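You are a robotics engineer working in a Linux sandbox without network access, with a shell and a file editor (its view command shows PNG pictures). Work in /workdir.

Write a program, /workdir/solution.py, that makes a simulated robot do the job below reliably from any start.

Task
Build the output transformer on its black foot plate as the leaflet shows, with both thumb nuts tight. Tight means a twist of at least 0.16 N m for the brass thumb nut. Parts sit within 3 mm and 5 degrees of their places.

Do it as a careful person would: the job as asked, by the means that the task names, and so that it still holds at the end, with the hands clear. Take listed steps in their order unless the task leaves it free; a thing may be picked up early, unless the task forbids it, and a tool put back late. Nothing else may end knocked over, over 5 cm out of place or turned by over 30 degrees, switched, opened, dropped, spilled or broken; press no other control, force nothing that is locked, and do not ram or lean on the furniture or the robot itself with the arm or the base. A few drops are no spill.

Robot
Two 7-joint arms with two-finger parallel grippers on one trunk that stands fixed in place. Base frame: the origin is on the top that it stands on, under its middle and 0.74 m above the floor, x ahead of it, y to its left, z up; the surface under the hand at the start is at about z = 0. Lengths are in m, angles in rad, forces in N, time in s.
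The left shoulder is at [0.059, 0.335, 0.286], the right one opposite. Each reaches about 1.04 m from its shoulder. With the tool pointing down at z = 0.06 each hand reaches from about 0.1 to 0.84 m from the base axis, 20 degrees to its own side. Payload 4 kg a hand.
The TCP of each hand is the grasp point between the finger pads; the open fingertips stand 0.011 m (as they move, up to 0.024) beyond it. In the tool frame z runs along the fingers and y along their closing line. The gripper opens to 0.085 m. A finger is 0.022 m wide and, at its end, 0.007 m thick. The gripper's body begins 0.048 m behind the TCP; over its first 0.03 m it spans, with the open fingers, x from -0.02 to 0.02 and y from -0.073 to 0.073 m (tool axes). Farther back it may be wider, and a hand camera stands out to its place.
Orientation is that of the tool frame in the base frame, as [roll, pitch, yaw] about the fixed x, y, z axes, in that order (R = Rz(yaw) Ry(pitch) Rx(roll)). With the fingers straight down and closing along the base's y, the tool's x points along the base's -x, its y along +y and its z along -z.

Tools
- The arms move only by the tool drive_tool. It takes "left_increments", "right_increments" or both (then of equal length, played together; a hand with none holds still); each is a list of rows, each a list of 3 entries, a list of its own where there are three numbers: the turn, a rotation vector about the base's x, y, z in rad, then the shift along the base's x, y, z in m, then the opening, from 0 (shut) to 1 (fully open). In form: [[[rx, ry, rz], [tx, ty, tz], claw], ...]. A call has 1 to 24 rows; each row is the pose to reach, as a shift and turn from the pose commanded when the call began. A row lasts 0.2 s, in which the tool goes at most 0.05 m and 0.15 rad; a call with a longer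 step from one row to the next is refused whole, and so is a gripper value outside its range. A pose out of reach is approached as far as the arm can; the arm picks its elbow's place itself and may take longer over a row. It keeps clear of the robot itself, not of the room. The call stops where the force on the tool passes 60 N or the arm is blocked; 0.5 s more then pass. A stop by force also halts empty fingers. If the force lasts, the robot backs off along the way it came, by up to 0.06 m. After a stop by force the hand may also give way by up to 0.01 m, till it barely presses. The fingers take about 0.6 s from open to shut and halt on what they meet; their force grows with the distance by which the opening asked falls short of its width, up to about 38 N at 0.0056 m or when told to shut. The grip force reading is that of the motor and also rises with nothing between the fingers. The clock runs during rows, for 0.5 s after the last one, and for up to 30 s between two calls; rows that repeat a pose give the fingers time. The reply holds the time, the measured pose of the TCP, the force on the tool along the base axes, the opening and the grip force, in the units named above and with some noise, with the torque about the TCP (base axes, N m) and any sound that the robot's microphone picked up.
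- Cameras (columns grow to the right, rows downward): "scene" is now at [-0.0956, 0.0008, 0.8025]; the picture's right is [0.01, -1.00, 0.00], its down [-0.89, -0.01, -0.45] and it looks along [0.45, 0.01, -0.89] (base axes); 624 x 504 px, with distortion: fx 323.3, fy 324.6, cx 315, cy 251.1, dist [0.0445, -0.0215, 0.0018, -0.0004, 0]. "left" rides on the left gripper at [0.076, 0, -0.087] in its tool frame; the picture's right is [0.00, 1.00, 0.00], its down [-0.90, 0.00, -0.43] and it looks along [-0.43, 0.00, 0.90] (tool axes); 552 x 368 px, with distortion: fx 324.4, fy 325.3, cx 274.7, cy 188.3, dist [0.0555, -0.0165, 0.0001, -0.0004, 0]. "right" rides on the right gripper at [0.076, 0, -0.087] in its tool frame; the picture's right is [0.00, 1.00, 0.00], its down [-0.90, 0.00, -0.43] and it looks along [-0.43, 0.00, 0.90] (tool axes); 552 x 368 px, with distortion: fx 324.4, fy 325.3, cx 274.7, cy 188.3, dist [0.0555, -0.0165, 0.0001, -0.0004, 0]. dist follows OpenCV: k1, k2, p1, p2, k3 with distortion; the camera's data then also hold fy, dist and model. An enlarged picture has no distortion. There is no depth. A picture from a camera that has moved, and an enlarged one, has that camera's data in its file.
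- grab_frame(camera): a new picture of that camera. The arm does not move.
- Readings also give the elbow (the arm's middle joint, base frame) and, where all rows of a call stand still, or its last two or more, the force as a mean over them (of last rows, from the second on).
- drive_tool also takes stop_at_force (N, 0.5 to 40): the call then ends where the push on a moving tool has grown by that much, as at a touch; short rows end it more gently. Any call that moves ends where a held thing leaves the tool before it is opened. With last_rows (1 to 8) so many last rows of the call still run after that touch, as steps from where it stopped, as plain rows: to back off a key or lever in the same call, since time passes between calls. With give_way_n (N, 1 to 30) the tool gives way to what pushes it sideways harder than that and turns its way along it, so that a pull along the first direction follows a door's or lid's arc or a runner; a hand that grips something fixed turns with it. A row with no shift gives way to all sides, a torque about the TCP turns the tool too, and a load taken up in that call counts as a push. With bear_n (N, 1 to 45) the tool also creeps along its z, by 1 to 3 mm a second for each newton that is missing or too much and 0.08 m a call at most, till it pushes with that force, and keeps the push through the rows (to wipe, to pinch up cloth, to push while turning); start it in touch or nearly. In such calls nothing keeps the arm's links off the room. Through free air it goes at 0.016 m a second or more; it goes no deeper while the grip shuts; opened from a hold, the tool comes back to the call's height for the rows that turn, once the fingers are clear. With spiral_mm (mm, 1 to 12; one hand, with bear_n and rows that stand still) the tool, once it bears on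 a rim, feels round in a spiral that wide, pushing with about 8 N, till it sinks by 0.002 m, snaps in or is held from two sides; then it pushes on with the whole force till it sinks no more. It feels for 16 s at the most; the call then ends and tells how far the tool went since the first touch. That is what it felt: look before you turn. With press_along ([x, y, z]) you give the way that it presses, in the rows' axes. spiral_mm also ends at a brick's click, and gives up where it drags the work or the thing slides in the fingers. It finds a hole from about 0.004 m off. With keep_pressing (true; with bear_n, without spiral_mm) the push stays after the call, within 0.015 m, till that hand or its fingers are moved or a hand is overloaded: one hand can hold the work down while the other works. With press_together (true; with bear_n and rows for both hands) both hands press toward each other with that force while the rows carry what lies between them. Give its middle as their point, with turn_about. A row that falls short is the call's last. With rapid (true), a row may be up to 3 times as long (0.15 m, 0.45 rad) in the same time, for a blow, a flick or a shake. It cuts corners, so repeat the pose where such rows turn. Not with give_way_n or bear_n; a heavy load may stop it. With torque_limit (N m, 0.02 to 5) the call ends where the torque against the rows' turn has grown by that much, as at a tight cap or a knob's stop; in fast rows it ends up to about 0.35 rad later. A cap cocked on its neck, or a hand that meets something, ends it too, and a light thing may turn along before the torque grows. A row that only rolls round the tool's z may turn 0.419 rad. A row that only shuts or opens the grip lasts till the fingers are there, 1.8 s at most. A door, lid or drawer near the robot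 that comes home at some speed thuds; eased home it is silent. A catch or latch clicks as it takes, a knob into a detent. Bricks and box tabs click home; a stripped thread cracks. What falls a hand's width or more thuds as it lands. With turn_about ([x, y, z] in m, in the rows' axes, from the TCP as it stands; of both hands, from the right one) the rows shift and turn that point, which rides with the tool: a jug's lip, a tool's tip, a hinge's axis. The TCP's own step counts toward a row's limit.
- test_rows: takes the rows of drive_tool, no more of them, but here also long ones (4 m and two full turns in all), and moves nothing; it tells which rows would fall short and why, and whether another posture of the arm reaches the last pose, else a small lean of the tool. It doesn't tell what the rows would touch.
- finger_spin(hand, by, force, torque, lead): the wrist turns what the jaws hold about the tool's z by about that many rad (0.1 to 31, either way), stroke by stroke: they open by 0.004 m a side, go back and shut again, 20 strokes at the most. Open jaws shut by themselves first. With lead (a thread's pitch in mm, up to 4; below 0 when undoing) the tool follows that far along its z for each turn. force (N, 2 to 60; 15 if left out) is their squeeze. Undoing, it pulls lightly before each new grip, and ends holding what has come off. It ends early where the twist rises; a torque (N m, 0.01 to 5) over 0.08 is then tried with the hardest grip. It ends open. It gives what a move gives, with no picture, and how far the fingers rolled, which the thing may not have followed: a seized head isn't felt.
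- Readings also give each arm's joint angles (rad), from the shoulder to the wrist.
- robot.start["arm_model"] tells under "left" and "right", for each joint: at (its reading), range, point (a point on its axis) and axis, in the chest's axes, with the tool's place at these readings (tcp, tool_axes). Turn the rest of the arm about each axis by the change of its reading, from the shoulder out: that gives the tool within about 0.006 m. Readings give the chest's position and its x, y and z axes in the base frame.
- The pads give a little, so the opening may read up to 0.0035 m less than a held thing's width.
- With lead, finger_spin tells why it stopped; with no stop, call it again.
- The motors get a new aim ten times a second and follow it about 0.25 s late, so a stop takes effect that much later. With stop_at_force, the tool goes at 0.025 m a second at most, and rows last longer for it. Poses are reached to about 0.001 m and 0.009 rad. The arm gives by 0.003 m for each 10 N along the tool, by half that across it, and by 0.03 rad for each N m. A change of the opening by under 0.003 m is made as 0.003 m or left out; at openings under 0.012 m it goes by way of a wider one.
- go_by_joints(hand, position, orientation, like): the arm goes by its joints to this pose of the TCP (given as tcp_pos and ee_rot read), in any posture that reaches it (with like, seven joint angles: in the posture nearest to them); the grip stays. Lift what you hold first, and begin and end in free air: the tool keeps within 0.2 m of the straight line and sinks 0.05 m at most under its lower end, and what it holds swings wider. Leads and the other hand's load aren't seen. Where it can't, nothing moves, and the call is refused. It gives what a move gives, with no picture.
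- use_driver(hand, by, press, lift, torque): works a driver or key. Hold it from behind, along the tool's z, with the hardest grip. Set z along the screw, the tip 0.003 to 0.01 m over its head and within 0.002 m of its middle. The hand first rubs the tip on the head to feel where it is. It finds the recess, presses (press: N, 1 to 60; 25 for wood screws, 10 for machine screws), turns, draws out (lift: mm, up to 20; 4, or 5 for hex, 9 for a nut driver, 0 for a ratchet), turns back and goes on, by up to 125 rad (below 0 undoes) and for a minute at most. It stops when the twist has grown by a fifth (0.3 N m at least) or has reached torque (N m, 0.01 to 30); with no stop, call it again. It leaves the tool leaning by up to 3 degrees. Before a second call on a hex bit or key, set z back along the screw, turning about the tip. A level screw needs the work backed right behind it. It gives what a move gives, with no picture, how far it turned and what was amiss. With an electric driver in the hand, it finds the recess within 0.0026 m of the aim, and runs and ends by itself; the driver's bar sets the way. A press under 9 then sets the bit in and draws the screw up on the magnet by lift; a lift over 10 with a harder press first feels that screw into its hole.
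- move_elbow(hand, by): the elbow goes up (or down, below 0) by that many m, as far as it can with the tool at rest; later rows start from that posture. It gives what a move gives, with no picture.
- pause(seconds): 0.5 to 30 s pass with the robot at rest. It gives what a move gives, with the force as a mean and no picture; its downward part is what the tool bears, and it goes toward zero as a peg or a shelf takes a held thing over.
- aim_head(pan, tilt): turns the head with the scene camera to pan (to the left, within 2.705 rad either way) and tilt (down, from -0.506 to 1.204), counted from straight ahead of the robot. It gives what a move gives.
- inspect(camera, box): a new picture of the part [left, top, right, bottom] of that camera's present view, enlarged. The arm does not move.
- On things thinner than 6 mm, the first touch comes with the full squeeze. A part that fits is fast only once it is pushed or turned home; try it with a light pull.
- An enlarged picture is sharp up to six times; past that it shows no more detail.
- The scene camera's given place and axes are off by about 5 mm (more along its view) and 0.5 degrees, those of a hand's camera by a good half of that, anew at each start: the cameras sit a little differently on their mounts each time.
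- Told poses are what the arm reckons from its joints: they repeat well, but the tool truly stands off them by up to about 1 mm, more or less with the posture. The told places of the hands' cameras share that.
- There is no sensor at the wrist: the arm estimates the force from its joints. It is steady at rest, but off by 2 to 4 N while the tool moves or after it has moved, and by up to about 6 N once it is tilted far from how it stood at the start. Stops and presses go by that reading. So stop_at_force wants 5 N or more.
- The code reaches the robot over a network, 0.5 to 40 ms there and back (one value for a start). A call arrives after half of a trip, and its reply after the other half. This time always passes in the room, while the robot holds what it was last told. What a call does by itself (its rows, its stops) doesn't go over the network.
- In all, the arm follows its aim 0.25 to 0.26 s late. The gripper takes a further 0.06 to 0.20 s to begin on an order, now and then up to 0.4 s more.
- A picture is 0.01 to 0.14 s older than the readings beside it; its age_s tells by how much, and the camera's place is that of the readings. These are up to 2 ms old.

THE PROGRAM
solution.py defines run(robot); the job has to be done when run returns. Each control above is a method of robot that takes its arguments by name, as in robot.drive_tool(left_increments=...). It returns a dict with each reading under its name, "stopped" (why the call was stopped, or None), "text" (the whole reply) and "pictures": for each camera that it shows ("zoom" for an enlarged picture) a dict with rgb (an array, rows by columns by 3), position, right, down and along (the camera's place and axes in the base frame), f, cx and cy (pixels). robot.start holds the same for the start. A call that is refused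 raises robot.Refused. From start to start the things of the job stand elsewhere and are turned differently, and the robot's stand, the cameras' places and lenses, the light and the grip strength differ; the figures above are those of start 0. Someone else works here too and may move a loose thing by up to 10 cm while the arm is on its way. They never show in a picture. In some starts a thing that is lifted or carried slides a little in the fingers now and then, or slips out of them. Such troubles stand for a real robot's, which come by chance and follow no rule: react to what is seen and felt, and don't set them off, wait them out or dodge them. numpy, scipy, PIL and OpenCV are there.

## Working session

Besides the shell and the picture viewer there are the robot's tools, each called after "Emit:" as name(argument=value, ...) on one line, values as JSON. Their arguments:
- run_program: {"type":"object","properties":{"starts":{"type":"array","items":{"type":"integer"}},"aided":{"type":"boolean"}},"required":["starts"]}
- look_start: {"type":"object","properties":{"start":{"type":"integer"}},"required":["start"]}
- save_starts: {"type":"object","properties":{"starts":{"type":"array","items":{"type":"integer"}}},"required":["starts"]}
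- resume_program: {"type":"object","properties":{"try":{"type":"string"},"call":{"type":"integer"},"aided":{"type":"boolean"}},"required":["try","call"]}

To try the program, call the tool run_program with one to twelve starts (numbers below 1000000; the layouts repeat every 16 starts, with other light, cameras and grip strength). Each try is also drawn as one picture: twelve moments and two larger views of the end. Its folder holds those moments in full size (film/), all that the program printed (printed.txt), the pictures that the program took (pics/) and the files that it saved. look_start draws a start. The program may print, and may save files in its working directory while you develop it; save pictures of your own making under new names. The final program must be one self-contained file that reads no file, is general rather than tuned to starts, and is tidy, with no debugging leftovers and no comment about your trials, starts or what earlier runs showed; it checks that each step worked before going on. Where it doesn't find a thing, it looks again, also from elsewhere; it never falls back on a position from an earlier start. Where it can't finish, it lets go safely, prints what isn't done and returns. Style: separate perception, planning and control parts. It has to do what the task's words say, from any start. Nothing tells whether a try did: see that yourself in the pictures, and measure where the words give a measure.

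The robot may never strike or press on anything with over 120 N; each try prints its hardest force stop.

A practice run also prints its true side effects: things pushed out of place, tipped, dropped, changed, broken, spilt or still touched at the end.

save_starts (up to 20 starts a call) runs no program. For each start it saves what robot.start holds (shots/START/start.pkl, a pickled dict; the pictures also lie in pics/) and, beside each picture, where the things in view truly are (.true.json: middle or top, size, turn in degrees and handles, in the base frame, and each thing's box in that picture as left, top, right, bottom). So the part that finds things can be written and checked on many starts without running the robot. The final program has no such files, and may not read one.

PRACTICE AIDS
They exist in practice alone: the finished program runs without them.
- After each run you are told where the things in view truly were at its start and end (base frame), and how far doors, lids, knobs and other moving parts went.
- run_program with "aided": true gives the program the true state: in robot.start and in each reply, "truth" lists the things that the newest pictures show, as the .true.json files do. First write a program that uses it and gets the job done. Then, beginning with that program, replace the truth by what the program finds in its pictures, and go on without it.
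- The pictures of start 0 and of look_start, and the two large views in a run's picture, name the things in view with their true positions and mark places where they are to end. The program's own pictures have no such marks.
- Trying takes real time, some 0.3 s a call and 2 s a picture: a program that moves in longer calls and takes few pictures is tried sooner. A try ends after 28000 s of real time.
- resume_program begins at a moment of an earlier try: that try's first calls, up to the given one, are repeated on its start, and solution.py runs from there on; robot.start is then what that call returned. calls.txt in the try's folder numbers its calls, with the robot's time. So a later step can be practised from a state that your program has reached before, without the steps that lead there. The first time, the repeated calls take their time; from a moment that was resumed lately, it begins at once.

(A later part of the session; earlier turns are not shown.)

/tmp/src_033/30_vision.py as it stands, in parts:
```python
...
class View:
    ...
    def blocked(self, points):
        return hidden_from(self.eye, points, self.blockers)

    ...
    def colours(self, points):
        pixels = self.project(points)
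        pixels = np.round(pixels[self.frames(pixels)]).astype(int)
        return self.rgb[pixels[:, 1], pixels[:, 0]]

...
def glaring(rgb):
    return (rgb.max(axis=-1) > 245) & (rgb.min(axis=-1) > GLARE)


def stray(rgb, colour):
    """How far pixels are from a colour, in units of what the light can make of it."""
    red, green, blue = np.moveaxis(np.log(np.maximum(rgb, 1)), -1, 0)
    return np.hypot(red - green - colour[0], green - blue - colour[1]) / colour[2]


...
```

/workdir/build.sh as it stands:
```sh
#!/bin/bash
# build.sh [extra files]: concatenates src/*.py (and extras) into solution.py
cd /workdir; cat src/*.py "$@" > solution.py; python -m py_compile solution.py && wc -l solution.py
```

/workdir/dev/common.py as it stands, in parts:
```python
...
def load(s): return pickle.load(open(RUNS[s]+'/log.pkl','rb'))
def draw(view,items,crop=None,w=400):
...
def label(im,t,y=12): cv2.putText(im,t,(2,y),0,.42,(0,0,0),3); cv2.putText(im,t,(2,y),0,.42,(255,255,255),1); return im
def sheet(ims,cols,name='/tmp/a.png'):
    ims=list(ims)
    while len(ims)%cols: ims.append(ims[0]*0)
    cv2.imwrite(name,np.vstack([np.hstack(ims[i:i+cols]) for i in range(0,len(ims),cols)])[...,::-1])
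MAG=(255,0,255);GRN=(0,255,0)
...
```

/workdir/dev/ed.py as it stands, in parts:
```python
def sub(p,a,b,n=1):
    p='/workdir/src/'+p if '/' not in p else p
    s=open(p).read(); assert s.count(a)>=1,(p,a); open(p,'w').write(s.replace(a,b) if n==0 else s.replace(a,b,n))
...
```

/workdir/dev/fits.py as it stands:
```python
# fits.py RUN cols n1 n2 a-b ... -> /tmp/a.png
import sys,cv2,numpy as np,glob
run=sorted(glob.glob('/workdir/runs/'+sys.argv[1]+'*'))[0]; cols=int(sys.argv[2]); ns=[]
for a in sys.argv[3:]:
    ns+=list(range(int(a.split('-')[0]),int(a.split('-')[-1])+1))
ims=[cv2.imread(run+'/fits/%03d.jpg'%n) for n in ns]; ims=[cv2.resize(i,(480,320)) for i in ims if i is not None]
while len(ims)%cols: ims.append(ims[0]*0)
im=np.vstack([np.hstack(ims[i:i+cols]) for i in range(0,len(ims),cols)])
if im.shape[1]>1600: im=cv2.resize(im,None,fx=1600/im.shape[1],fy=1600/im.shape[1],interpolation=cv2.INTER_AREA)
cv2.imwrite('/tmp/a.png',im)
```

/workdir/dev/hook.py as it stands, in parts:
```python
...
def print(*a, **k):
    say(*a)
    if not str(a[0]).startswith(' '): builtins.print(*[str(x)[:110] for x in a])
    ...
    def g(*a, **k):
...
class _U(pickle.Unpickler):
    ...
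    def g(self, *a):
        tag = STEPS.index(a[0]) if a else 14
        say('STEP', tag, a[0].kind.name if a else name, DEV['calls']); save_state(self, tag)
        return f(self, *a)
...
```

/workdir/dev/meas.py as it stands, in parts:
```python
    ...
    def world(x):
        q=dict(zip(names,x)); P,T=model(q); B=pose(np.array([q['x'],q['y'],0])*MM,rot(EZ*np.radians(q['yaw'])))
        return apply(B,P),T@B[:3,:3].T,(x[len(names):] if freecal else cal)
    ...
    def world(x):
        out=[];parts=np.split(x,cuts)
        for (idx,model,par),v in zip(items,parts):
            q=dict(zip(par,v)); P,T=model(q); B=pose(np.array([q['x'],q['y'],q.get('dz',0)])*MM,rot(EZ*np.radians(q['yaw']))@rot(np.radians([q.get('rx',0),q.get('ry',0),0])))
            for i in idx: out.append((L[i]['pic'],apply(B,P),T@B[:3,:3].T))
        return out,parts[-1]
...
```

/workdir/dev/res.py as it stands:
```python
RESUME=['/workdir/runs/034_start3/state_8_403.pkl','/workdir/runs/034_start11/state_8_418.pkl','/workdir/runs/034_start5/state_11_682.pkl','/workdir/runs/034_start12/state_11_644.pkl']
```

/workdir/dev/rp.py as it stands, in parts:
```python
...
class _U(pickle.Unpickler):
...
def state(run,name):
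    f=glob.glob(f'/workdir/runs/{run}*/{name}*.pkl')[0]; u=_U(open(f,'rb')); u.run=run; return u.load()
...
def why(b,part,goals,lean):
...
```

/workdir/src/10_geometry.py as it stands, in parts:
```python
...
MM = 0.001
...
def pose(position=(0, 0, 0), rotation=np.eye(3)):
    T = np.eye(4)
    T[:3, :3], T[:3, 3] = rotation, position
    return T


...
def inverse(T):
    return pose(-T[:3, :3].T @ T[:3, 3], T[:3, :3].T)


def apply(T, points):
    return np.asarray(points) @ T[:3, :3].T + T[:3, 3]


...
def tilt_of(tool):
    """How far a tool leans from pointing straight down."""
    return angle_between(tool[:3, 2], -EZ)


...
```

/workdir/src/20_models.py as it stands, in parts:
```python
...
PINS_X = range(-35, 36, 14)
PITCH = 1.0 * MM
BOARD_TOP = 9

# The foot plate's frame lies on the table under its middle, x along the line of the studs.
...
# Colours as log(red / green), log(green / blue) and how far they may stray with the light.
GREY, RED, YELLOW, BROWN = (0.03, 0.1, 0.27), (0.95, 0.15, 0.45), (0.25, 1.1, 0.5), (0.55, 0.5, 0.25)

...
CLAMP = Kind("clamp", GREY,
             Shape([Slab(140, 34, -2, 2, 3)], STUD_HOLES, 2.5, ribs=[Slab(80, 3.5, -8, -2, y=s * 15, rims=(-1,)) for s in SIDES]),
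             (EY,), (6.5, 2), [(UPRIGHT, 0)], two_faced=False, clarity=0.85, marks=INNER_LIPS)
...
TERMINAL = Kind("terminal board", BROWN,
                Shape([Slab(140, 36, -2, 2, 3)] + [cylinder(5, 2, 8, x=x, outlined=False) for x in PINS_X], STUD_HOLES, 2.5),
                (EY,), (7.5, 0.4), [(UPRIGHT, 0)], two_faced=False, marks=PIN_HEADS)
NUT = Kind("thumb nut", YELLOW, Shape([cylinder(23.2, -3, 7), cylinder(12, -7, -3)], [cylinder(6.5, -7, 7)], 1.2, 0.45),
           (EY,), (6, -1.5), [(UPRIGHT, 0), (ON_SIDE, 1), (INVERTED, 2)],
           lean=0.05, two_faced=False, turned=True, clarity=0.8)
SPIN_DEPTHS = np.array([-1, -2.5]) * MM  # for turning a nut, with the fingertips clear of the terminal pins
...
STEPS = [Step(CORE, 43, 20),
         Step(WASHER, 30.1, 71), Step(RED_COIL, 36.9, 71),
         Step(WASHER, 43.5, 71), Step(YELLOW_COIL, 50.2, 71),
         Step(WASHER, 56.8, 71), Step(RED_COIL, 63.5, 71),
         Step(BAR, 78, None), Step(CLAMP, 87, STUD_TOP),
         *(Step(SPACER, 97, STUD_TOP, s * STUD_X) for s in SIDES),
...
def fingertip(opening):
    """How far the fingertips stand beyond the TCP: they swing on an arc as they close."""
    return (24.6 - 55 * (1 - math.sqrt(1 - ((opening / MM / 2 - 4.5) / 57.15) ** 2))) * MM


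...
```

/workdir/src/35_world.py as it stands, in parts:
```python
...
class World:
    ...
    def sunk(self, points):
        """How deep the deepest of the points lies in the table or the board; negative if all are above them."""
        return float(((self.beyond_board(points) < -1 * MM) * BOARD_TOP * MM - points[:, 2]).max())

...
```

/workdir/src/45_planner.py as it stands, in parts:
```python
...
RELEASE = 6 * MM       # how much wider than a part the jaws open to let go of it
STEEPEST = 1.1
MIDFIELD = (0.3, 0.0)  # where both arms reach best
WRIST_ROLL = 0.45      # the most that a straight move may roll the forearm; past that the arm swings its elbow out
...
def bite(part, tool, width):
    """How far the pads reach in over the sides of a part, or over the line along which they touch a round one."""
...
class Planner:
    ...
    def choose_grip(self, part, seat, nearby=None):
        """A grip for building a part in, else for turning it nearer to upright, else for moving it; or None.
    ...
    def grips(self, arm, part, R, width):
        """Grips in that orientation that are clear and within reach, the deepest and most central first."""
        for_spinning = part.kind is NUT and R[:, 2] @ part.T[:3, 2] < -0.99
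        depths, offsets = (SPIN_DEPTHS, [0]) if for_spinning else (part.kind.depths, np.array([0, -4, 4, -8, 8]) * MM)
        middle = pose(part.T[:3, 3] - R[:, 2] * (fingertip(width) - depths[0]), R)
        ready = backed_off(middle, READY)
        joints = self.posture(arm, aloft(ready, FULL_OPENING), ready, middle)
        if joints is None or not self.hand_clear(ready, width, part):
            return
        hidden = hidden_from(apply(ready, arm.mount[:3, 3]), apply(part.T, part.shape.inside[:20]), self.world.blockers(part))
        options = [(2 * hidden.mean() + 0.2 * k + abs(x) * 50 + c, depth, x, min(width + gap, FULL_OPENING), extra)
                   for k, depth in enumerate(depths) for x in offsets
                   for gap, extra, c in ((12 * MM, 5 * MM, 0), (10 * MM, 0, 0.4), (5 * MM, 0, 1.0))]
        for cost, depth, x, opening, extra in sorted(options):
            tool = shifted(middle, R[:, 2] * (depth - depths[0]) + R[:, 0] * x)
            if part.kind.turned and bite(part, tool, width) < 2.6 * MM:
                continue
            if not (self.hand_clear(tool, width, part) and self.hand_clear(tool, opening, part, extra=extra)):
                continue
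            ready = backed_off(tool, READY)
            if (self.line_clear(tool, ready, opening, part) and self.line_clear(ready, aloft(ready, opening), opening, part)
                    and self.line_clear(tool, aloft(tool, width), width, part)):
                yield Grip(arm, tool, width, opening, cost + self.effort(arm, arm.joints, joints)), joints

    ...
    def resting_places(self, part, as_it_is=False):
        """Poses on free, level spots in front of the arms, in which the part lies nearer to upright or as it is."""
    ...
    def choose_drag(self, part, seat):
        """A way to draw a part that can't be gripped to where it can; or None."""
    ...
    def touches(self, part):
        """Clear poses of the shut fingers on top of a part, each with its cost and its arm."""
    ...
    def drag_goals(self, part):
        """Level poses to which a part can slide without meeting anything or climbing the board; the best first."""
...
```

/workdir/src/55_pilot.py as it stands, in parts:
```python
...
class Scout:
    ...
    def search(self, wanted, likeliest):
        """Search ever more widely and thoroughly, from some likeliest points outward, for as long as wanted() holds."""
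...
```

Emit:
resume_program(try="034_start3", call=403)

```text
start 3: the program ran to its end; ended at 785 s after 97 calls; force stops 0; side effects: none; picture: runs/035_start3/film.png
truly, at the start (base frame, m): three-legged core middle [0.371, 0.543, 0.033], turned 121.0 degrees; insulating washer middle [0.275, -0.067, 0.024], turned -90.0 degrees; red coil middle [0.275, 0.461, 0.015], turned -90.0 degrees; insulating washer middle [0.36, -0.067, 0.024], turned -90.0 degrees; yellow coil middle [0.419, 0.412, 0.015], turned -90.0 degrees; insulating washer middle [0.445, -0.067, 0.024], turned -90.0 degrees; red coil middle [0.202, 0.448, 0.011], turned 81.0 degrees; core bar middle [0.317, 0.375, 0.016], turned 103.0 degrees; steel clamp middle [0.435, 0.285, 0.022], turned -90.0 degrees; ceramic spacer middle [0.17, 0.266, 0.008], turned -155.0 degrees; ceramic spacer middle [0.167, -0.029, 0.008], turned -175.0 degrees; brown terminal board middle [0.435, 0.105, 0.028], turned -90.0 degrees; brass thumb nut middle [0.327, -0.148, 0.007], turned 108.0 degrees; brass thumb nut middle [0.215, -0.143, 0.007], turned 79.0 degrees; transformer kit board middle [0.36, 0.195, 0.012], turned -90.0 degrees; black foot plate middle [0.3, 0.195, 0.063], turned -90.0 degrees
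truly, at the end (base frame, m): three-legged core middle [0.3, 0.195, 0.043], turned 90.0 degrees; insulating washer middle [0.301, 0.195, 0.03], turned -90.0 degrees; red coil middle [0.301, 0.194, 0.037], turned -90.0 degrees; insulating washer middle [0.3, 0.195, 0.043], turned -89.0 degrees; yellow coil middle [0.3, 0.195, 0.05], turned -90.0 degrees; red coil middle [0.301, 0.195, 0.064], turned 90.0 degrees; core bar middle [0.299, 0.195, 0.078], turned 88.0 degrees; steel clamp middle [0.372, 0.178, 0.017], turned -82.0 degrees; ceramic spacer middle [0.17, 0.266, 0.008], turned -155.0 degrees; ceramic spacer middle [0.167, -0.029, 0.008], turned -175.0 degrees; brown terminal board middle [0.435, 0.105, 0.028], turned -90.0 degrees; brass thumb nut middle [0.327, -0.148, 0.007], turned 108.0 degrees; brass thumb nut middle [0.215, -0.143, 0.007], turned 79.0 degrees
Setback: there is no way to grip the clamp
Setback: there is no way to grip the clamp
Setback: there is no way to grip the clamp
Setback: there is no way to grip the clamp
Setback: there is no way to grip the clamp
Setback: there is no way to grip the clamp
Setback: there is no way to grip the clamp
Setback: there is no way to grip the clamp
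Setback: there is no way to grip the clamp
Setback: there is no way to grip the clamp
Setback: there is no way to grip the clamp
Setback: there is no way to grip the clamp
gave up too many attempts have failed
sim 785 s, real 486 s
```

```bash
cd /workdir && head -32 runs/035_start3/log.txt | cut -c1-170; python dev/fits.py 035_start3 4 4-11
```

```text
 576.8 STEP 8 clamp 403
 579.5    refine #0 q0.96 at [360.71 194.19  -0.17] moved [-0.   -0.   -0.03  0.07 -0.16  0.04] 0.3s
 579.5    forgot []
 579.5    pick_out (0, 0.88) 9 3.0s [('clamp', [373.0, 178.0, 14.0], 174)] missing []
 579.5    pick_out (1, 0.82) 9 0.1s [] missing []
 579.5    plan clamp 1 None 0.0s
 579.5    plan clamp 16 None 0.0s
 579.5    plan clamp 16 None 0.7s
 591.7    follow #4 q0.94 m1.11 at [372.61 177.28  13.72] moved [ -0.5   -0.31  -0.04 -19.02  20.68  -8.77] 0.4s
 593.5    follow #5 q0.84 m0.98 at [372.93 177.14  13.09] moved [  0.31  -0.14  -0.63 -16.38 -31.63  -2.73] 0.4s
 593.5    follow #6 q0.89 m1.04 at [372.72 177.18  13.9 ] moved [-0.21  0.04  0.81 15.25 19.09  2.7 ] 0.4s
 593.5    plan clamp 1 None 0.0s
 593.5    plan clamp 16 None 0.0s
 593.5    plan clamp 16 None 0.7s
 593.5    plan clamp 1 None 0.0s
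 593.5    plan clamp 16 None 0.0s
 593.5    plan clamp 16 None 0.7s
 593.5    plan clamp 1 None 0.0s
 593.5    plan clamp 16 None 0.0s
 593.5    plan clamp 16 None 0.6s
 593.5    plan clamp 1 None 0.0s
 593.5    plan clamp 16 None 0.0s
 593.5    plan clamp 16 None 0.7s
 593.5    plan clamp 1 None 0.0s
 593.5    plan clamp 16 None 0.0s
 593.5    plan clamp 16 None 0.6s
 593.5    plan clamp 1 None 0.0s
 593.5    plan clamp 16 None 0.0s
 593.5    plan clamp 16 None 0.7s
 593.5    plan clamp 1 None 0.0s
 593.5    plan clamp 16 None 0.0s
 593.5    plan clamp 16 None 0.6s
```

View /tmp/a.png

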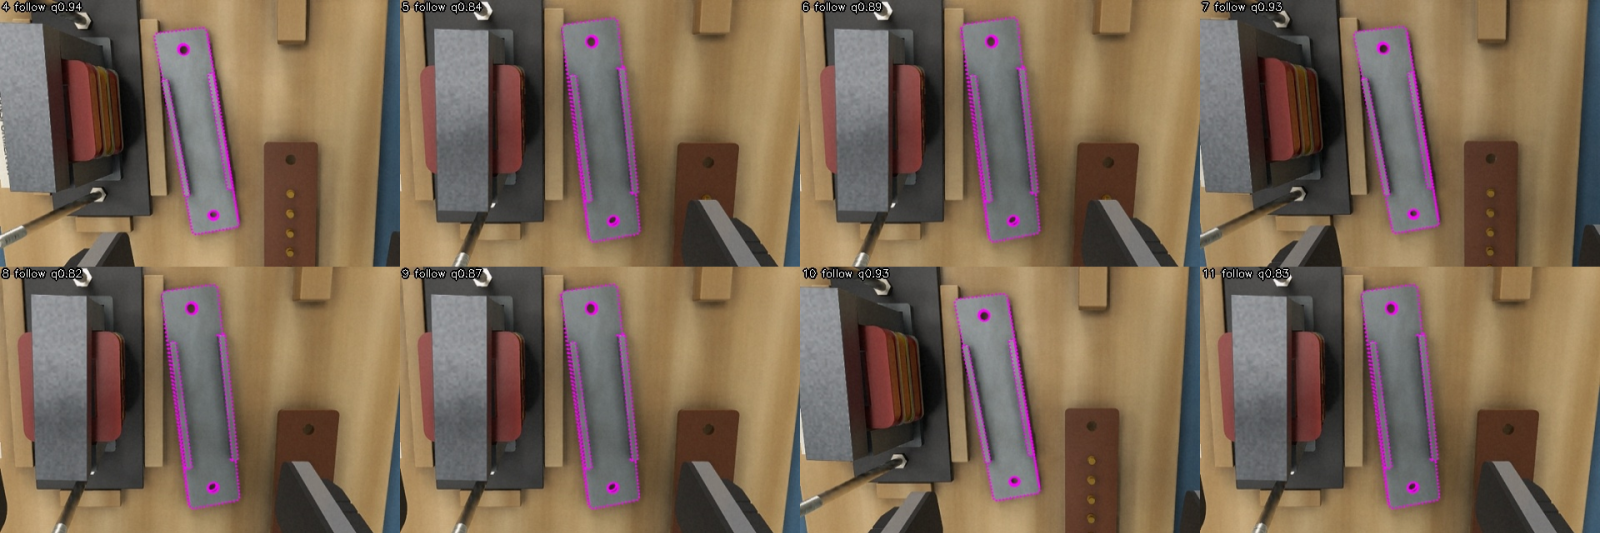

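```bash
cd /workdir && python - <<'E'
exec(open('dev/ed.py').read())
sub('45_planner.py','''        middle = pose(part.T[:3, 3] - R[:, 2] * (fingertip(width) - depths[0]), R)
''','''        if part.kind is CLAMP and R[:, 2] @ part.T[:3, 2] > 0:
            depths = depths - LIP_HEIGHT
        middle = pose(part.T[:3, 3] - R[:, 2] * (fingertip(width) - depths[0]), R)
''')
sub('20_models.py','''PITCH = 1.0 * MM
''','''PITCH = 1.0 * MM
LIP_HEIGHT = 6 * MM
''')
E
cat > /tmp/t6.py <<'E'
exec(open('/workdir/dev/rp.py').read())
f=sorted(glob.glob('/workdir/runs/035_start3/state_8_4*'))[1]
b=state('035_start3',os.path.basename(f)[:-4]); pl=b.planner; part=[p for p in pl.world.loose if p.kind is CLAMP][0]
seat=pl.world.foot.T@STEPS[8].seat
t=time.time(); g=pl.choose_grip(part,seat); print(g and (g.arm.side,g.cost,tilt_of(g.tool),(inverse(g.tool)@part.T)[:3,3]*1e3),time.time()-t)
if not g:
    d=pl.choose_drag(part,seat); print(d and (d.arm.side,d.goal[:3,3],part.T[:3,3],tilt_of(d.tool)),time.time()-t)
E
python /tmp/t6.py
```

```text
('left', np.float64(1.8030517363209952), 0.18392977901611848, array([ 0.  , -0.  , 24.27])) 5.502962112426758
```

```bash
cd /workdir && ./build.sh dev/hook.py dev/res.py
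```

```text
2628 solution.py
```

Emit:
resume_program(try="034_start3", call=403)

```text
start 3: the program ran to its end; ended at 1734 s after 474 calls; force stops 0; side effects: none; picture: runs/036_start3/film.png
truly, at the start (base frame, m): three-legged core middle [0.371, 0.543, 0.033], turned 121.0 degrees; insulating washer middle [0.275, -0.067, 0.024], turned -90.0 degrees; red coil middle [0.275, 0.461, 0.015], turned -90.0 degrees; insulating washer middle [0.36, -0.067, 0.024], turned -90.0 degrees; yellow coil middle [0.419, 0.412, 0.015], turned -90.0 degrees; insulating washer middle [0.445, -0.067, 0.024], turned -90.0 degrees; red coil middle [0.202, 0.448, 0.011], turned 81.0 degrees; core bar middle [0.317, 0.375, 0.016], turned 103.0 degrees; steel clamp middle [0.435, 0.285, 0.022], turned -90.0 degrees; ceramic spacer middle [0.17, 0.266, 0.008], turned -155.0 degrees; ceramic spacer middle [0.167, -0.029, 0.008], turned -175.0 degrees; brown terminal board middle [0.435, 0.105, 0.028], turned -90.0 degrees; brass thumb nut middle [0.327, -0.148, 0.007], turned 108.0 degrees; brass thumb nut middle [0.215, -0.143, 0.007], turned 79.0 degrees; transformer kit board middle [0.36, 0.195, 0.012], turned -90.0 degrees; black foot plate middle [0.3, 0.195, 0.063], turned -90.0 degrees
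truly, at the end (base frame, m): three-legged core middle [0.3, 0.195, 0.043], turned 90.0 degrees; insulating washer middle [0.3, 0.195, 0.03], turned -90.0 degrees; red coil middle [0.3, 0.194, 0.037], turned -90.0 degrees; insulating washer middle [0.3, 0.194, 0.043], turned -90.0 degrees; yellow coil middle [0.3, 0.195, 0.05], turned -90.0 degrees; red coil middle [0.3, 0.195, 0.064], turned 90.0 degrees; core bar middle [0.299, 0.195, 0.078], turned 89.0 degrees; steel clamp middle [0.299, 0.195, 0.084], turned 89.0 degrees; ceramic spacer middle [0.3, 0.253, 0.097], turned -168.0 degrees; ceramic spacer middle [0.3, 0.137, 0.097], turned -160.0 degrees; brown terminal board middle [0.299, 0.195, 0.109], turned -90.0 degrees; brass thumb nut middle [0.3, 0.253, 0.116], turned -157.0 degrees; brass thumb nut middle [0.299, 0.137, 0.116], turned 55.0 degrees
Setback: the right arm stopped short: stopped (right hand): the held thing left the tool; the commanded pose i
Setback: the left arm stopped short: stopped (left hand): the held thing left the tool; the commanded pose is 
sim 1734 s, real 1084 s
```

```bash
cd /workdir && awk '/STEP 9/{exit} {print}' runs/036_start3/log.txt | grep -v "plan clamp.*None" | cut -c1-190 | sed -n 8,80p; sed -n '424,450p' runs/036_start3/calls.txt | cut -c1-110
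```

```text
 595.2    plan clamp 16 ('right', 'cost 2.09', 'tilt 10', 'yaw 97', 'open 39', array([ 0.  ,  0.  , 25.77])) 2.4s
 601.1    follow #5 q0.95 m1.12 at [372.47 177.22  13.72] moved [ 0.   -0.23  0.61  7.41 -9.58 -1.95] 0.3s
 601.1    follow #6 q0.86 m1.01 at [372.51 177.33  13.49] moved [ 0.04  0.11 -0.24 -2.4   3.75  0.48] 0.4s
 605.2      [421] drive_tool r {'stop_at_force': 9} [376.8 173.9  39.1] F [0.4, -2.4, -0.4] w 0.0393 q3 -0.04 
 608.6    find_in_hand #7 q0.85 at [ 0.22  0.53 25.89] moved [ 0.21  0.53 -0.13 -8.67  5.57  5.28] 0.2s
 625.3    find_in_hand #8 q0.85 at [ 0.12 -0.43 26.06] moved [-0.1  -0.96  0.18 -0.44  3.74 -2.23] 0.2s
 628.8      [432] drive_tool l {'stop_at_force': 9} [500.  75. 250.] F [-1.2, -1.8, 2.0] w 0.046 q3 -0.10 
 634.5    find_in_hand #9 q0.84 at [-30.2   -0.49  15.68] moved [-0.21  1.26 -0.49  0.36  0.72 -1.66] 0.2s
 634.5 STEP 8 clamp 437
 653.0    find_known #10 q0.87 at [300.42 194.19   0.01] moved [-0.28 -0.04  0.21  0.    1.7   0.33] 1.1s
 653.0    find_in_hand #14 q0.93 at [-29.88   0.53  16.54] moved [0.31 1.02 0.86 0.85 2.47 2.69] 0.2s
 656.0    find_in_hand #15 q0.94 at [-29.75   0.56  15.79] moved [ 0.13  0.03 -0.75 -2.98  2.96  1.47] 0.2s
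 657.0    aim error [-0.06 -0.08 -0.01 -0.28 -2.24  4.43]
 657.0    find_in_hand #16 q0.95 at [-30.02   0.4   15.74] moved [-0.26 -0.16 -0.05 -0.08  0.06 -0.36] 0.2s
 658.0    aim error [ 0.13 -0.31 -0.23 -0.24 -2.27 -4.75]
 658.0    find_in_hand #17 q0.98 at [-29.93   0.51  16.04] moved [-0.04  0.03  0.27  1.31  1.87 -0.52] 0.2s
 659.0    aim error [ 0.14 -0.22  0.16  0.38 -1.84 -4.92]
 660.7      [456] drive_tool l {'stop_at_force': 7} [299.8 164.  134.5] F [-1.4, -0.4, 0.6] w 0.034 q3 -0.13 
 663.1      [457] drive_tool l {'stop_at_force': 7} [299.6 164.2 102.4] F [-1.0, 0.5, 2.8] w 0.034 q3 -0.12 
 673.5    find_known #18 q0.92 at [300.46 194.28  87.31] moved [-0.03  0.03  0.3   1.44  0.64 -9.32] 0.5s
 673.5    seated clamp 0.92 [-0.03  0.03  0.3   1.44  0.64 -9.32]
 673.5    find_near_seat #22 None
424 608.6 s drive_tool
425 608.6 s inspect
426 617.1 s go_by_joints
427 622.8 s go_by_joints
428 624.0 s drive_tool
429 625.3 s drive_tool
430 625.3 s inspect
431 627.1 s drive_tool
432 628.8 s drive_tool
433 630.0 s drive_tool
434 631.1 s drive_tool
435 632.8 s drive_tool
436 634.5 s drive_tool
437 634.6 s inspect
438 639.8 s go_by_joints
439 648.5 s go_by_joints
440 648.6 s inspect
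441 649.9 s drive_tool
442 650.0 s inspect
443 651.7 s drive_tool
444 651.7 s inspect
445 653.0 s drive_tool
446 653.1 s inspect
447 654.2 s inspect
448 655.3 s drive_tool
449 656.0 s drive_tool
450 656.0 s inspect
```

```bash
cd /workdir && awk '/STEP 9/{f=1} f{print}' runs/036_start3/log.txt | grep -E "STEP|SETBACK|pick_out|forgot|on_stack" | cut -c1-150
```

```text
 673.5 STEP 9 spacer 469
 717.1 STEP 10 spacer 505
 762.1 STEP 11 terminal board 542
 804.3 STEP 12 thumb nut 585
 827.5 !! SETBACK the right arm stopped short: stopped (right hand): the held thing left the tool; the commanded pose is now the measured one
 828.2 STEP 12 thumb nut 599
 830.6    forgot []
 830.6    pick_out (0, 0.88) 9 1.3s [('thumb nut', [389.0, -31.0, 16.0], 0)] missing []
 830.6    pick_out (1, 0.82) 9 0.1s [] missing []
 993.7 STEP 13 thumb nut 664
1019.1 !! SETBACK the left arm stopped short: stopped (left hand): the held thing left the tool; the commanded pose is now the measured one
1019.8 STEP 13 thumb nut 681
1023.3    forgot []
1023.3    pick_out (0, 0.88) 9 1.2s [('thumb nut', [307.0, 30.0, 16.0], 0)] missing []
1023.3    pick_out (1, 0.82) 9 0.1s [] missing []
1183.6 STEP 14 fasten 747
```

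Emit:
resume_program(try="034_start12", call=644)

```text
start 12: the program ran to its end; ended at 1186 s after 129 calls; force stops 0; side effects: none; picture: runs/037_start12/film.png
truly, at the start (base frame, m): three-legged core middle [0.208, 0.37, 0.037], turned 89.0 degrees; insulating washer middle [0.225, -0.067, 0.024], turned -90.0 degrees; red coil middle [0.467, 0.505, 0.011], turned -20.0 degrees; insulating washer middle [0.31, -0.067, 0.024], turned -90.0 degrees; yellow coil middle [0.348, 0.527, 0.011], turned 34.0 degrees; insulating washer middle [0.395, -0.067, 0.024], turned -90.0 degrees; red coil middle [0.421, 0.403, 0.015], turned -96.0 degrees; core bar middle [0.3, 0.355, 0.016], turned -90.0 degrees; steel clamp middle [0.385, 0.285, 0.022], turned -90.0 degrees; ceramic spacer middle [0.337, 0.006, 0.017], turned 162.0 degrees; ceramic spacer middle [0.392, -0.007, 0.017], turned -155.0 degrees; brown terminal board middle [0.385, 0.105, 0.028], turned -90.0 degrees; brass thumb nut middle [0.465, 0.074, 0.007], turned -5.0 degrees; brass thumb nut middle [0.179, 0.294, 0.016], turned -9.0 degrees; transformer leaflet middle [0.585, 0.195, 0.133], turned -90.0 degrees; transformer kit board middle [0.31, 0.195, 0.012], turned -90.0 degrees
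truly, at the end (base frame, m): three-legged core middle [0.25, 0.195, 0.043], turned 90.0 degrees; red coil middle [0.25, 0.195, 0.064], turned 89.0 degrees; yellow coil middle [0.251, 0.195, 0.05], turned 90.0 degrees; red coil middle [0.251, 0.195, 0.037], turned -90.0 degrees; steel clamp middle [0.25, 0.195, 0.084], turned -90.0 degrees; ceramic spacer middle [0.249, 0.253, 0.097], turned -171.0 degrees; ceramic spacer middle [0.25, 0.137, 0.097], turned -140.0 degrees; brown terminal board middle [0.416, 0.064, 0.014], turned -102.0 degrees; brass thumb nut middle [0.465, 0.074, 0.007], turned -5.0 degrees; brass thumb nut middle [0.179, 0.294, 0.016], turned -9.0 degrees
Setback: there is no way to grip the terminal board
Setback: there is no way to grip the terminal board
Setback: there is no way to grip the terminal board
Setback: there is no way to grip the terminal board
Setback: there is no way to grip the terminal board
Setback: there is no way to grip the terminal board
Setback: there is no way to grip the terminal board
Setback: there is no way to grip the terminal board
Setback: there is no way to grip the terminal board
Setback: there is no way to grip the terminal board
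Setback: there is no way to grip the terminal board
Setback: there is no way to grip the terminal board
gave up too many attempts have failed
sim 1186 s, real 751 s
```

```bash
cd /workdir && head -12 runs/037_start12/log.txt | cut -c1-170; awk '/DROP terminal/{f=1} f{print}' runs/034_start12/log.txt | grep -v "plan.*None" | head -14 | cut -c1-170; python dev/fits.py 037_start12 4 4-7
cat > /tmp/t6.py <<'E'
exec(open('/workdir/dev/rp.py').read())
f=sorted(glob.glob('/workdir/runs/037_start12/state_11_6*'))[1]
b=state('037_start12',os.path.basename(f)[:-4]); pl=b.planner; part=[p for p in pl.world.loose if p.kind is TERMINAL][0]
print(part.T, pl.world.sunk(apply(part.T,part.shape.skin)))
seat=pl.world.foot.T@STEPS[11].seat
goals=pl.resting_places(part,True)
import io
o=io.StringIO()
with contextlib.redirect_stdout(o): why(b,part,goals,STEEPEST)
print('\n'.join(o.getvalue().splitlines()[:6]))
T=sorted(pl.touches(part),key=lambda i:i[0]); print(len(T)); G=list(pl.drag_goals(part)); print(len(G),[g[:3,3] for g in G[:5]])
E
python /tmp/t6.py
```

```text
 930.3 STEP 11 terminal board 644
 933.2    refine #0 q0.73 at [309.92 194.19  -0.24] moved [-0.02  0.01  0.06 -0.07 -0.13 -0.01] 0.2s
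 933.2    forgot []
 933.2    pick_out (0, 0.88) 9 6.1s [('terminal board', [416.0, 63.0, 11.0], 0)] missing []
 945.5    follow #4 q0.90 m0.95 at [415.67  63.57  11.41] moved [ -0.57   0.36   0.41 -25.73 -37.95  -1.56] 0.2s
 947.0    follow #5 None
 950.6    follow #6 q0.91 m0.80 at [416.04  63.62  11.  ] moved [ 0.36  0.05 -0.41 25.65 38.79  3.35] 2.3s
 950.6    follow #7 q0.86 m0.74 at [415.91  63.49  11.  ] moved [-0.13 -0.13  0.   -0.47 -0.3  -0.3 ] 0.4s
 950.6    pick_out (1, 0.82) 9 0.1s [] missing []
 950.6    plan terminal board 1 None 0.6s
 950.6    plan terminal board 8 None 1.1s
 950.6    plan terminal board 8 None 1.0s
 928.2 DROP terminal board here 40 10
 928.2 !! SETBACK dropped on purpose
 928.2 Setback: dropped on purpose
 928.9 STEP 11 terminal board 644
 931.9    refine #251 q0.67 at [309.55 194.81   1.68] moved [-0.39  0.63  1.98 -8.61 -4.34 -2.15] 0.9s
 931.9    forgot []
 931.9    pick_out (0, 0.88) 9 14.5s [('terminal board', [432.0, 63.0, 11.0], 0)] missing []
 931.9    pick_out (1, 0.82) 9 0.4s [] missing []
 947.0    follow #255 q0.94 m1.03 at [429.02  64.3   16.59] moved [ -2.69   0.83   5.59  -4.47 -57.59   3.69] 0.9s
 948.6    follow #256 None
 952.3    follow #257 q0.91 m0.81 at [429.31  64.64  16.38] moved [ 0.29  0.34 -0.21  3.85 59.46  1.29] 7.7s
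 952.3    follow #258 q0.93 m0.83 at [429.2   64.46  16.47] moved [ -0.12  -0.18   0.09  -0.48 -49.56  -0.55] 1.1s
 952.3    plan terminal board 1 ('right', 'cost 2.10', 'tilt 3', 'yaw 90', 'open 41', array([ 0.  ,  0.  , 22.64])) 11.0s
 966.5    follow #259 q0.86 m0.84 at [429.06  64.39  16.07] moved [ -0.14  -0.08  -0.4   -1.76 100.35  -1.93] 8.6s
[[ 0.21 -0.98 -0.    0.42]
 [ 0.98  0.21  0.    0.06]
 [-0.   -0.    1.    0.01]
 [ 0.    0.    0.    1.  ]] 5.4081327128445086e-05
0.00 w36 z [ 0. -0. -1.] x [ 0.21  0.98 -0.  ] [['stand:f', 'rdy'], ['stand:f', 'rdy']]
0.00 w36 z [ 0. -0. -1.] x [-0.21 -0.98  0.  ] [['stand:f', 'rdy'], ['stand:f', 'rdy']]
0.31 w36 z [ 0.03  0.13 -0.99] x [-0.21 -0.97 -0.13] [['stand:f', 'rdy'], ['stand:f', 'rdy']]
0.31 w36 z [ 0.03  0.13 -0.99] x [0.21 0.97 0.13] [['stand:f', 'rdy'], ['stand:f', 'rdy']]
0.31 w36 z [-0.03 -0.13 -0.99] x [ 0.21  0.97 -0.13] [['stand:f', 'rdy'], ['stand:f', 'rdy']]
0.31 w36 z [-0.03 -0.13 -0.99] x [-0.21 -0.97  0.13] [['stand:f', 'rdy'], ['stand:f', 'rdy']]
127
0 []
```

View /tmp/a.png

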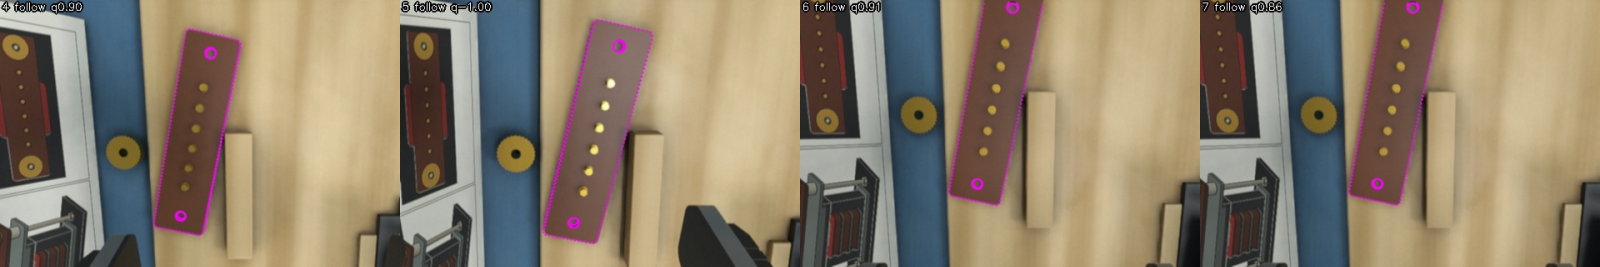

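```bash
cd /workdir && cat > /tmp/t7.py <<'E'
exec(open('/workdir/dev/rp.py').read())
import re
res=collections.defaultdict(list); cols=collections.defaultdict(list); ims=[]
for d in sorted(glob.glob('/workdir/runs/03[1-47]_*')):
    run=os.path.basename(d)
    for l in open(d+'/log.txt'):
        m=re.search(r'(follow) #(\d+) (None|q)',l)
        if m:
            n=int(m[2]); name,a,k,r=_U(open(d+'/args/%03d.pkl'%n,'rb')).load()
            kind,v=a[0],a[2][0]
            if len(a[2])>1: continue
            if r is None:
                if run<'034': ims.append(label(draw(v,[(kind.shape,a[1],MAG)],1.5,260),'%s %d None'%(run[4:],n)))
                continue
            pts=apply(r.T,kind.shape.inside); c=v.colours(pts[~v.blocked(pts)]); c=c[~glaring(c)]
            if len(c)>10 and r.quality>.7:
                L=np.log(np.maximum(np.median(c,axis=0),1)); cols[kind.name].append((L[0]-L[1],L[1]-L[2],np.median(stray(c,kind.colour)),np.median(c.mean(axis=1))*v.gain))
            if run<'034':
                res[kind.name].append(r.merit)
                if r.merit<.66: ims.append(label(draw(v,[(kind.shape,r.T,MAG)],1.5,260),'%s %d q%.2f m%.2f'%(run[4:],n,r.quality,r.merit)))
for k in res: print('%-15s'%k,len(res[k]),'merit',np.percentile(res[k],[0,2,10,50]),'rg',np.percentile(np.array(cols[k])[:,0],[0,5,50,95,100]),'gb',np.percentile(np.array(cols[k])[:,1],[0,5,50,95,100]),'stray',np.percentile(np.array(cols[k])[:,2],[50,90,98,100]))
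print(len(ims)); sheet(ims[:24],6)
E
python /tmp/t7.py
```

```text
washer          162 merit [0.93 0.98 1.02 1.08] rg [-0.16 -0.11 -0.03  0.03  0.05] gb [0.1  0.11 0.15 0.2  0.23] stray [0.35 0.45 0.61 0.66]
core            72 merit [0.77 0.79 0.96 1.04] rg [-0.17 -0.08  0.    0.15  0.25] gb [-0.12 -0.07  0.03  0.23  0.41] stray [0.38 0.51 0.61 0.68]
red coil        146 merit [0.57 0.68 0.98 1.07] rg [0.54 0.66 0.95 1.13 1.22] gb [0.02 0.06 0.13 0.21 0.25] stray [0.34 0.65 0.76 0.93]
yellow coil     52 merit [0.9  0.92 0.96 1.05] rg [0.12 0.17 0.23 0.29 0.3 ] gb [0.65 0.74 1.05 1.41 1.52] stray [0.43 0.72 0.84 0.91]
core bar        84 merit [0.58 0.69 0.85 1.03] rg [-0.08 -0.04  0.02  0.07  0.19] gb [-0.06 -0.02  0.02  0.07  0.37] stray [0.34 0.51 1.03 1.15]
clamp           47 merit [0.9  0.91 0.94 1.04] rg [-0.11 -0.07 -0.02  0.02  0.05] gb [-0.03 -0.02  0.03  0.08  0.09] stray [0.31 0.46 0.66 0.68]
spacer          108 merit [0.8  0.95 1.02 1.07] rg [-0.13 -0.03  0.06  0.15  0.2 ] gb [-0.03  0.05  0.11  0.26  0.34] stray [0.18 0.37 0.6  1.01]
terminal board  42 merit [0.65 0.65 0.84 0.96] rg [0.25 0.32 0.44 0.55 0.61] gb [0.12 0.19 0.32 0.48 0.57] stray [0.96 1.44 1.71 1.96]
thumb nut       112 merit [0.7  0.76 1.01 1.1 ] rg [0.   0.08 0.27 0.35 0.42] gb [0.21 0.64 1.06 1.2  1.32] stray [0.16 0.76 1.24 1.84]
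31
```

View /tmp/a.png

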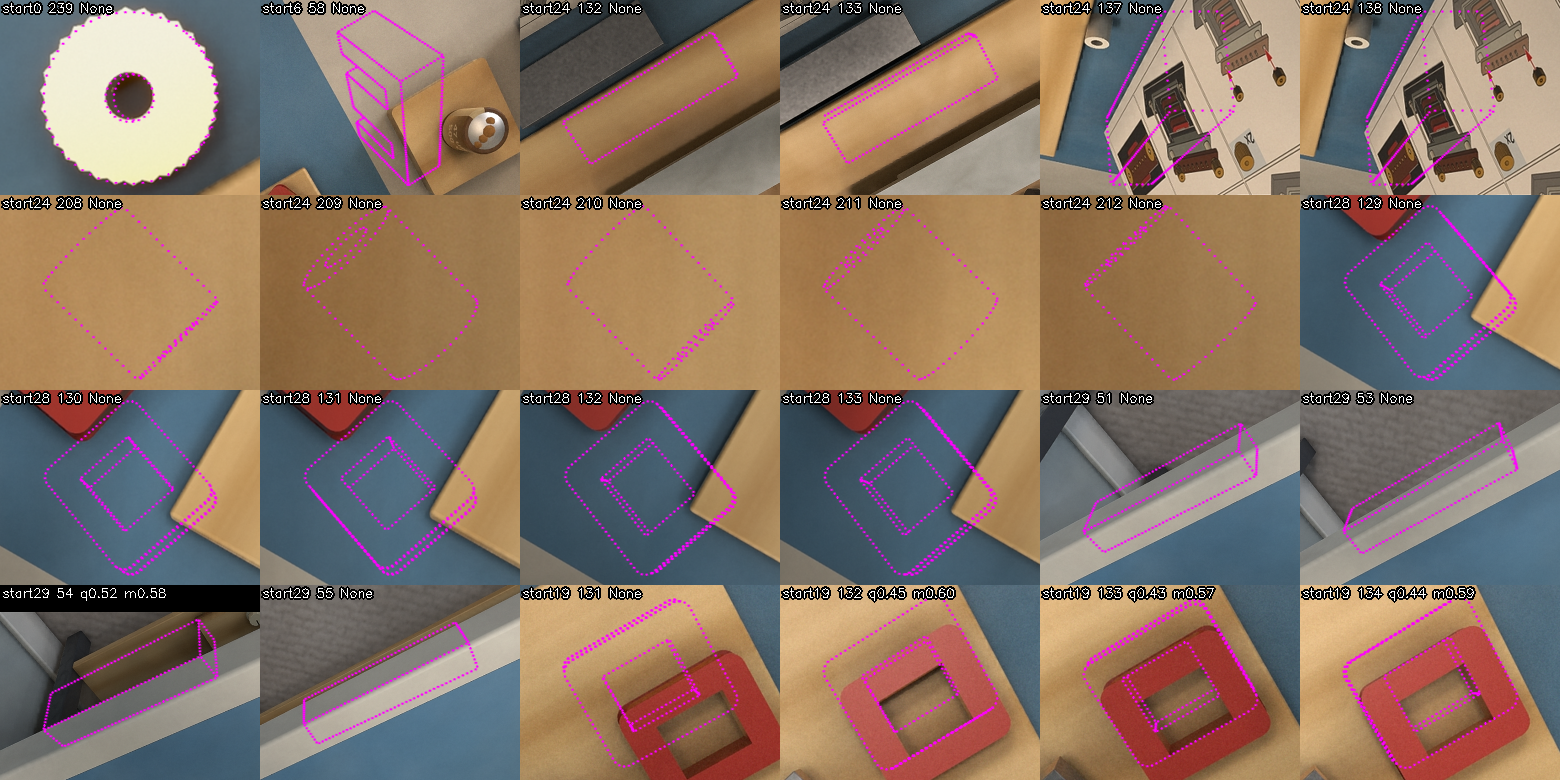

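```bash
cd /workdir && grep -B7 -A9 "follow #239" runs/031_start0/log.txt | cut -c1-150; grep -B3 -A8 "follow #131" runs/033_start19/log.txt | cut -c1-150
```

```text
 864.9 STEP 12 thumb nut 618
 864.9    plan thumb nut 1 None 0.1s
 864.9    plan thumb nut 4 None 2.1s
 864.9    plan thumb nut 32 None 2.2s
 883.3    follow #236 q0.85 m0.70 at [ 152.26 -155.16    7.12] moved [ -5.66   2.28   7.54  88.13 569.7  -68.36] 1.2s
 885.8    follow #237 q0.92 m0.72 at [ 154.55 -154.02    8.24] moved [ -3.37   3.42   8.66 278.3  273.79  47.34] 1.2s
 888.3    follow #238 q0.82 m1.03 at [ 154.15 -154.16    7.  ] moved [ -3.77   3.29   7.43 165.8  327.12  -0.1 ] 1.0s
 890.7    follow #239 None
 893.0    follow #240 q0.84 m1.05 at [ 152.66 -152.56    6.28] moved [ -1.49   1.59  -0.72 275.7  179.5   -0.5 ] 1.1s
 893.0    follow #241 q0.76 m0.95 at [ 154.16 -154.52    7.  ] moved [   1.5    -1.96    0.72 -275.34 -178.78    0.64] 1.4s
 893.0    plan thumb nut 1 ('left', 'cost 0.15', 'tilt 0', 'yaw -180', 'open 35', array([ 0.  ,  0.  , 25.17])) 0.2s
 904.9    follow #242 q0.81 m1.02 at [ 153.13 -153.75    7.  ] moved [-1.04  0.76  0.   -1.82 -2.11  0.  ] 1.1s
 904.9    plan thumb nut 1 ('left', 'cost 0.04', 'tilt 0', 'yaw 180', 'open 35', array([ 0.  ,  0.  , 25.17])) 0.4s
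 907.8    follow #243 q0.88 m1.10 at [ 152.47 -153.96    7.  ] moved [-0.65 -0.21  0.   -0.87  3.78 -0.  ] 1.1s
 907.8    follow #244 q0.84 m1.06 at [ 152.7  -153.82    7.  ] moved [ 0.22  0.15 -0.   -0.51  1.4   0.  ] 1.6s
 914.0      [641] drive_tool l {'stop_at_force': 9} [ 153.5 -153.9   31.3] F [-2.2, -0.7, 2.7] w 0.0357 q3 -0.02 
 917.9    find_in_hand #245 q0.83 at [-0.22 -0.76 25.16] moved [-0.73 -0.76  0.24  9.8  -9.41  0.12] 0.2s
 409.9    seated washer 0.86 [ 0.52 -0.52  0.05  0.8  -1.36 -2.78]
 409.9 STEP 6 red coil 308
 418.2    follow #130 q0.52 m0.69 at [290.26 469.57  14.5 ] moved [16.09  8.46  0.    0.13  0.47 15.68] 3.8s
 421.1    follow #131 None
 424.0    follow #132 q0.45 m0.60 at [290.21 469.66  14.17] moved [ 16.04   8.55  -0.33   1.37 -64.8   13.28] 2.7s
 426.7    follow #133 q0.43 m0.57 at [290.04 469.48  14.5 ] moved [15.87  8.37 -0.    0.38 -0.24 14.64] 5.1s
 429.6    follow #134 q0.44 m0.59 at [290.43 469.63  14.5 ] moved [16.26  8.52  0.   -0.48 -0.07 13.7 ] 4.3s
 429.6 !! SETBACK the red coil isn't where it was seen
 429.6 Setback: the red coil isn't where it was seen
 432.1 STEP 6 red coil 322
 434.7    refine #135 q0.87 at [360.   195.55  -0.16] moved [ 0.01  0.04  0.01 -0.25 -0.05 -0.22] 0.2s
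 434.7    forgot []
```

```bash
cd /workdir && python - <<'E'
exec(open('dev/ed.py').read())
sub('20_models.py','(0.55, 0.5, 0.25)','(0.44, 0.3, 0.28)')
sub('45_planner.py','''        for_spinning = part.kind is NUT and R[:, 2] @ part.T[:3, 2] < -0.99
        depths, offsets = (SPIN_DEPTHS, [0]) if for_spinning else (part.kind.depths, np.array([0, -4, 4, -8, 8]) * MM)
        if part.kind is CLAMP and R[:, 2] @ part.T[:3, 2] > 0:
            depths = depths - LIP_HEIGHT
''','''        depths, offsets = part.kind.depths, np.array([0, -4, 4, -8, 8] + [-20, 20, -32, 32] * bool(part.kind.marks)) * MM
        if part.kind is NUT and R[:, 2] @ part.T[:3, 2] < -0.99:
            depths, offsets = SPIN_DEPTHS, [0]
        if part.kind is CLAMP and R[:, 2] @ part.T[:3, 2] > 0:
            depths = depths - LIP_HEIGHT
''')
sub('45_planner.py','''            if part.kind.turned and bite(part, tool, width) < 2.6 * MM:''','''            if (part.kind.turned or abs(x) > 0.01) and bite(part, tool, width) < LEAST_BITE:''')
sub('45_planner.py','''STEEPEST = 1.1
''','''STEEPEST, LEAST_BITE = 1.1, 2.6 * MM
''')
E
cat > /tmp/t6.py <<'E'
exec(open('/workdir/dev/rp.py').read())
f=sorted(glob.glob('/workdir/runs/037_start12/state_11_6*'))[1]
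b=state('037_start12',os.path.basename(f)[:-4]); pl=b.planner; part=[p for p in pl.world.loose if p.kind is TERMINAL][0]
seat=pl.world.foot.T@STEPS[11].seat
t=time.time(); g=pl.choose_grip(part,seat); print(g and (g.arm.side,g.cost,tilt_of(g.tool),(inverse(g.tool)@part.T)[:3,3]*1e3,bite(part,g.tool,g.width)),time.time()-t)
E
python /tmp/t6.py
```

```text
None 3.4158310890197754
```

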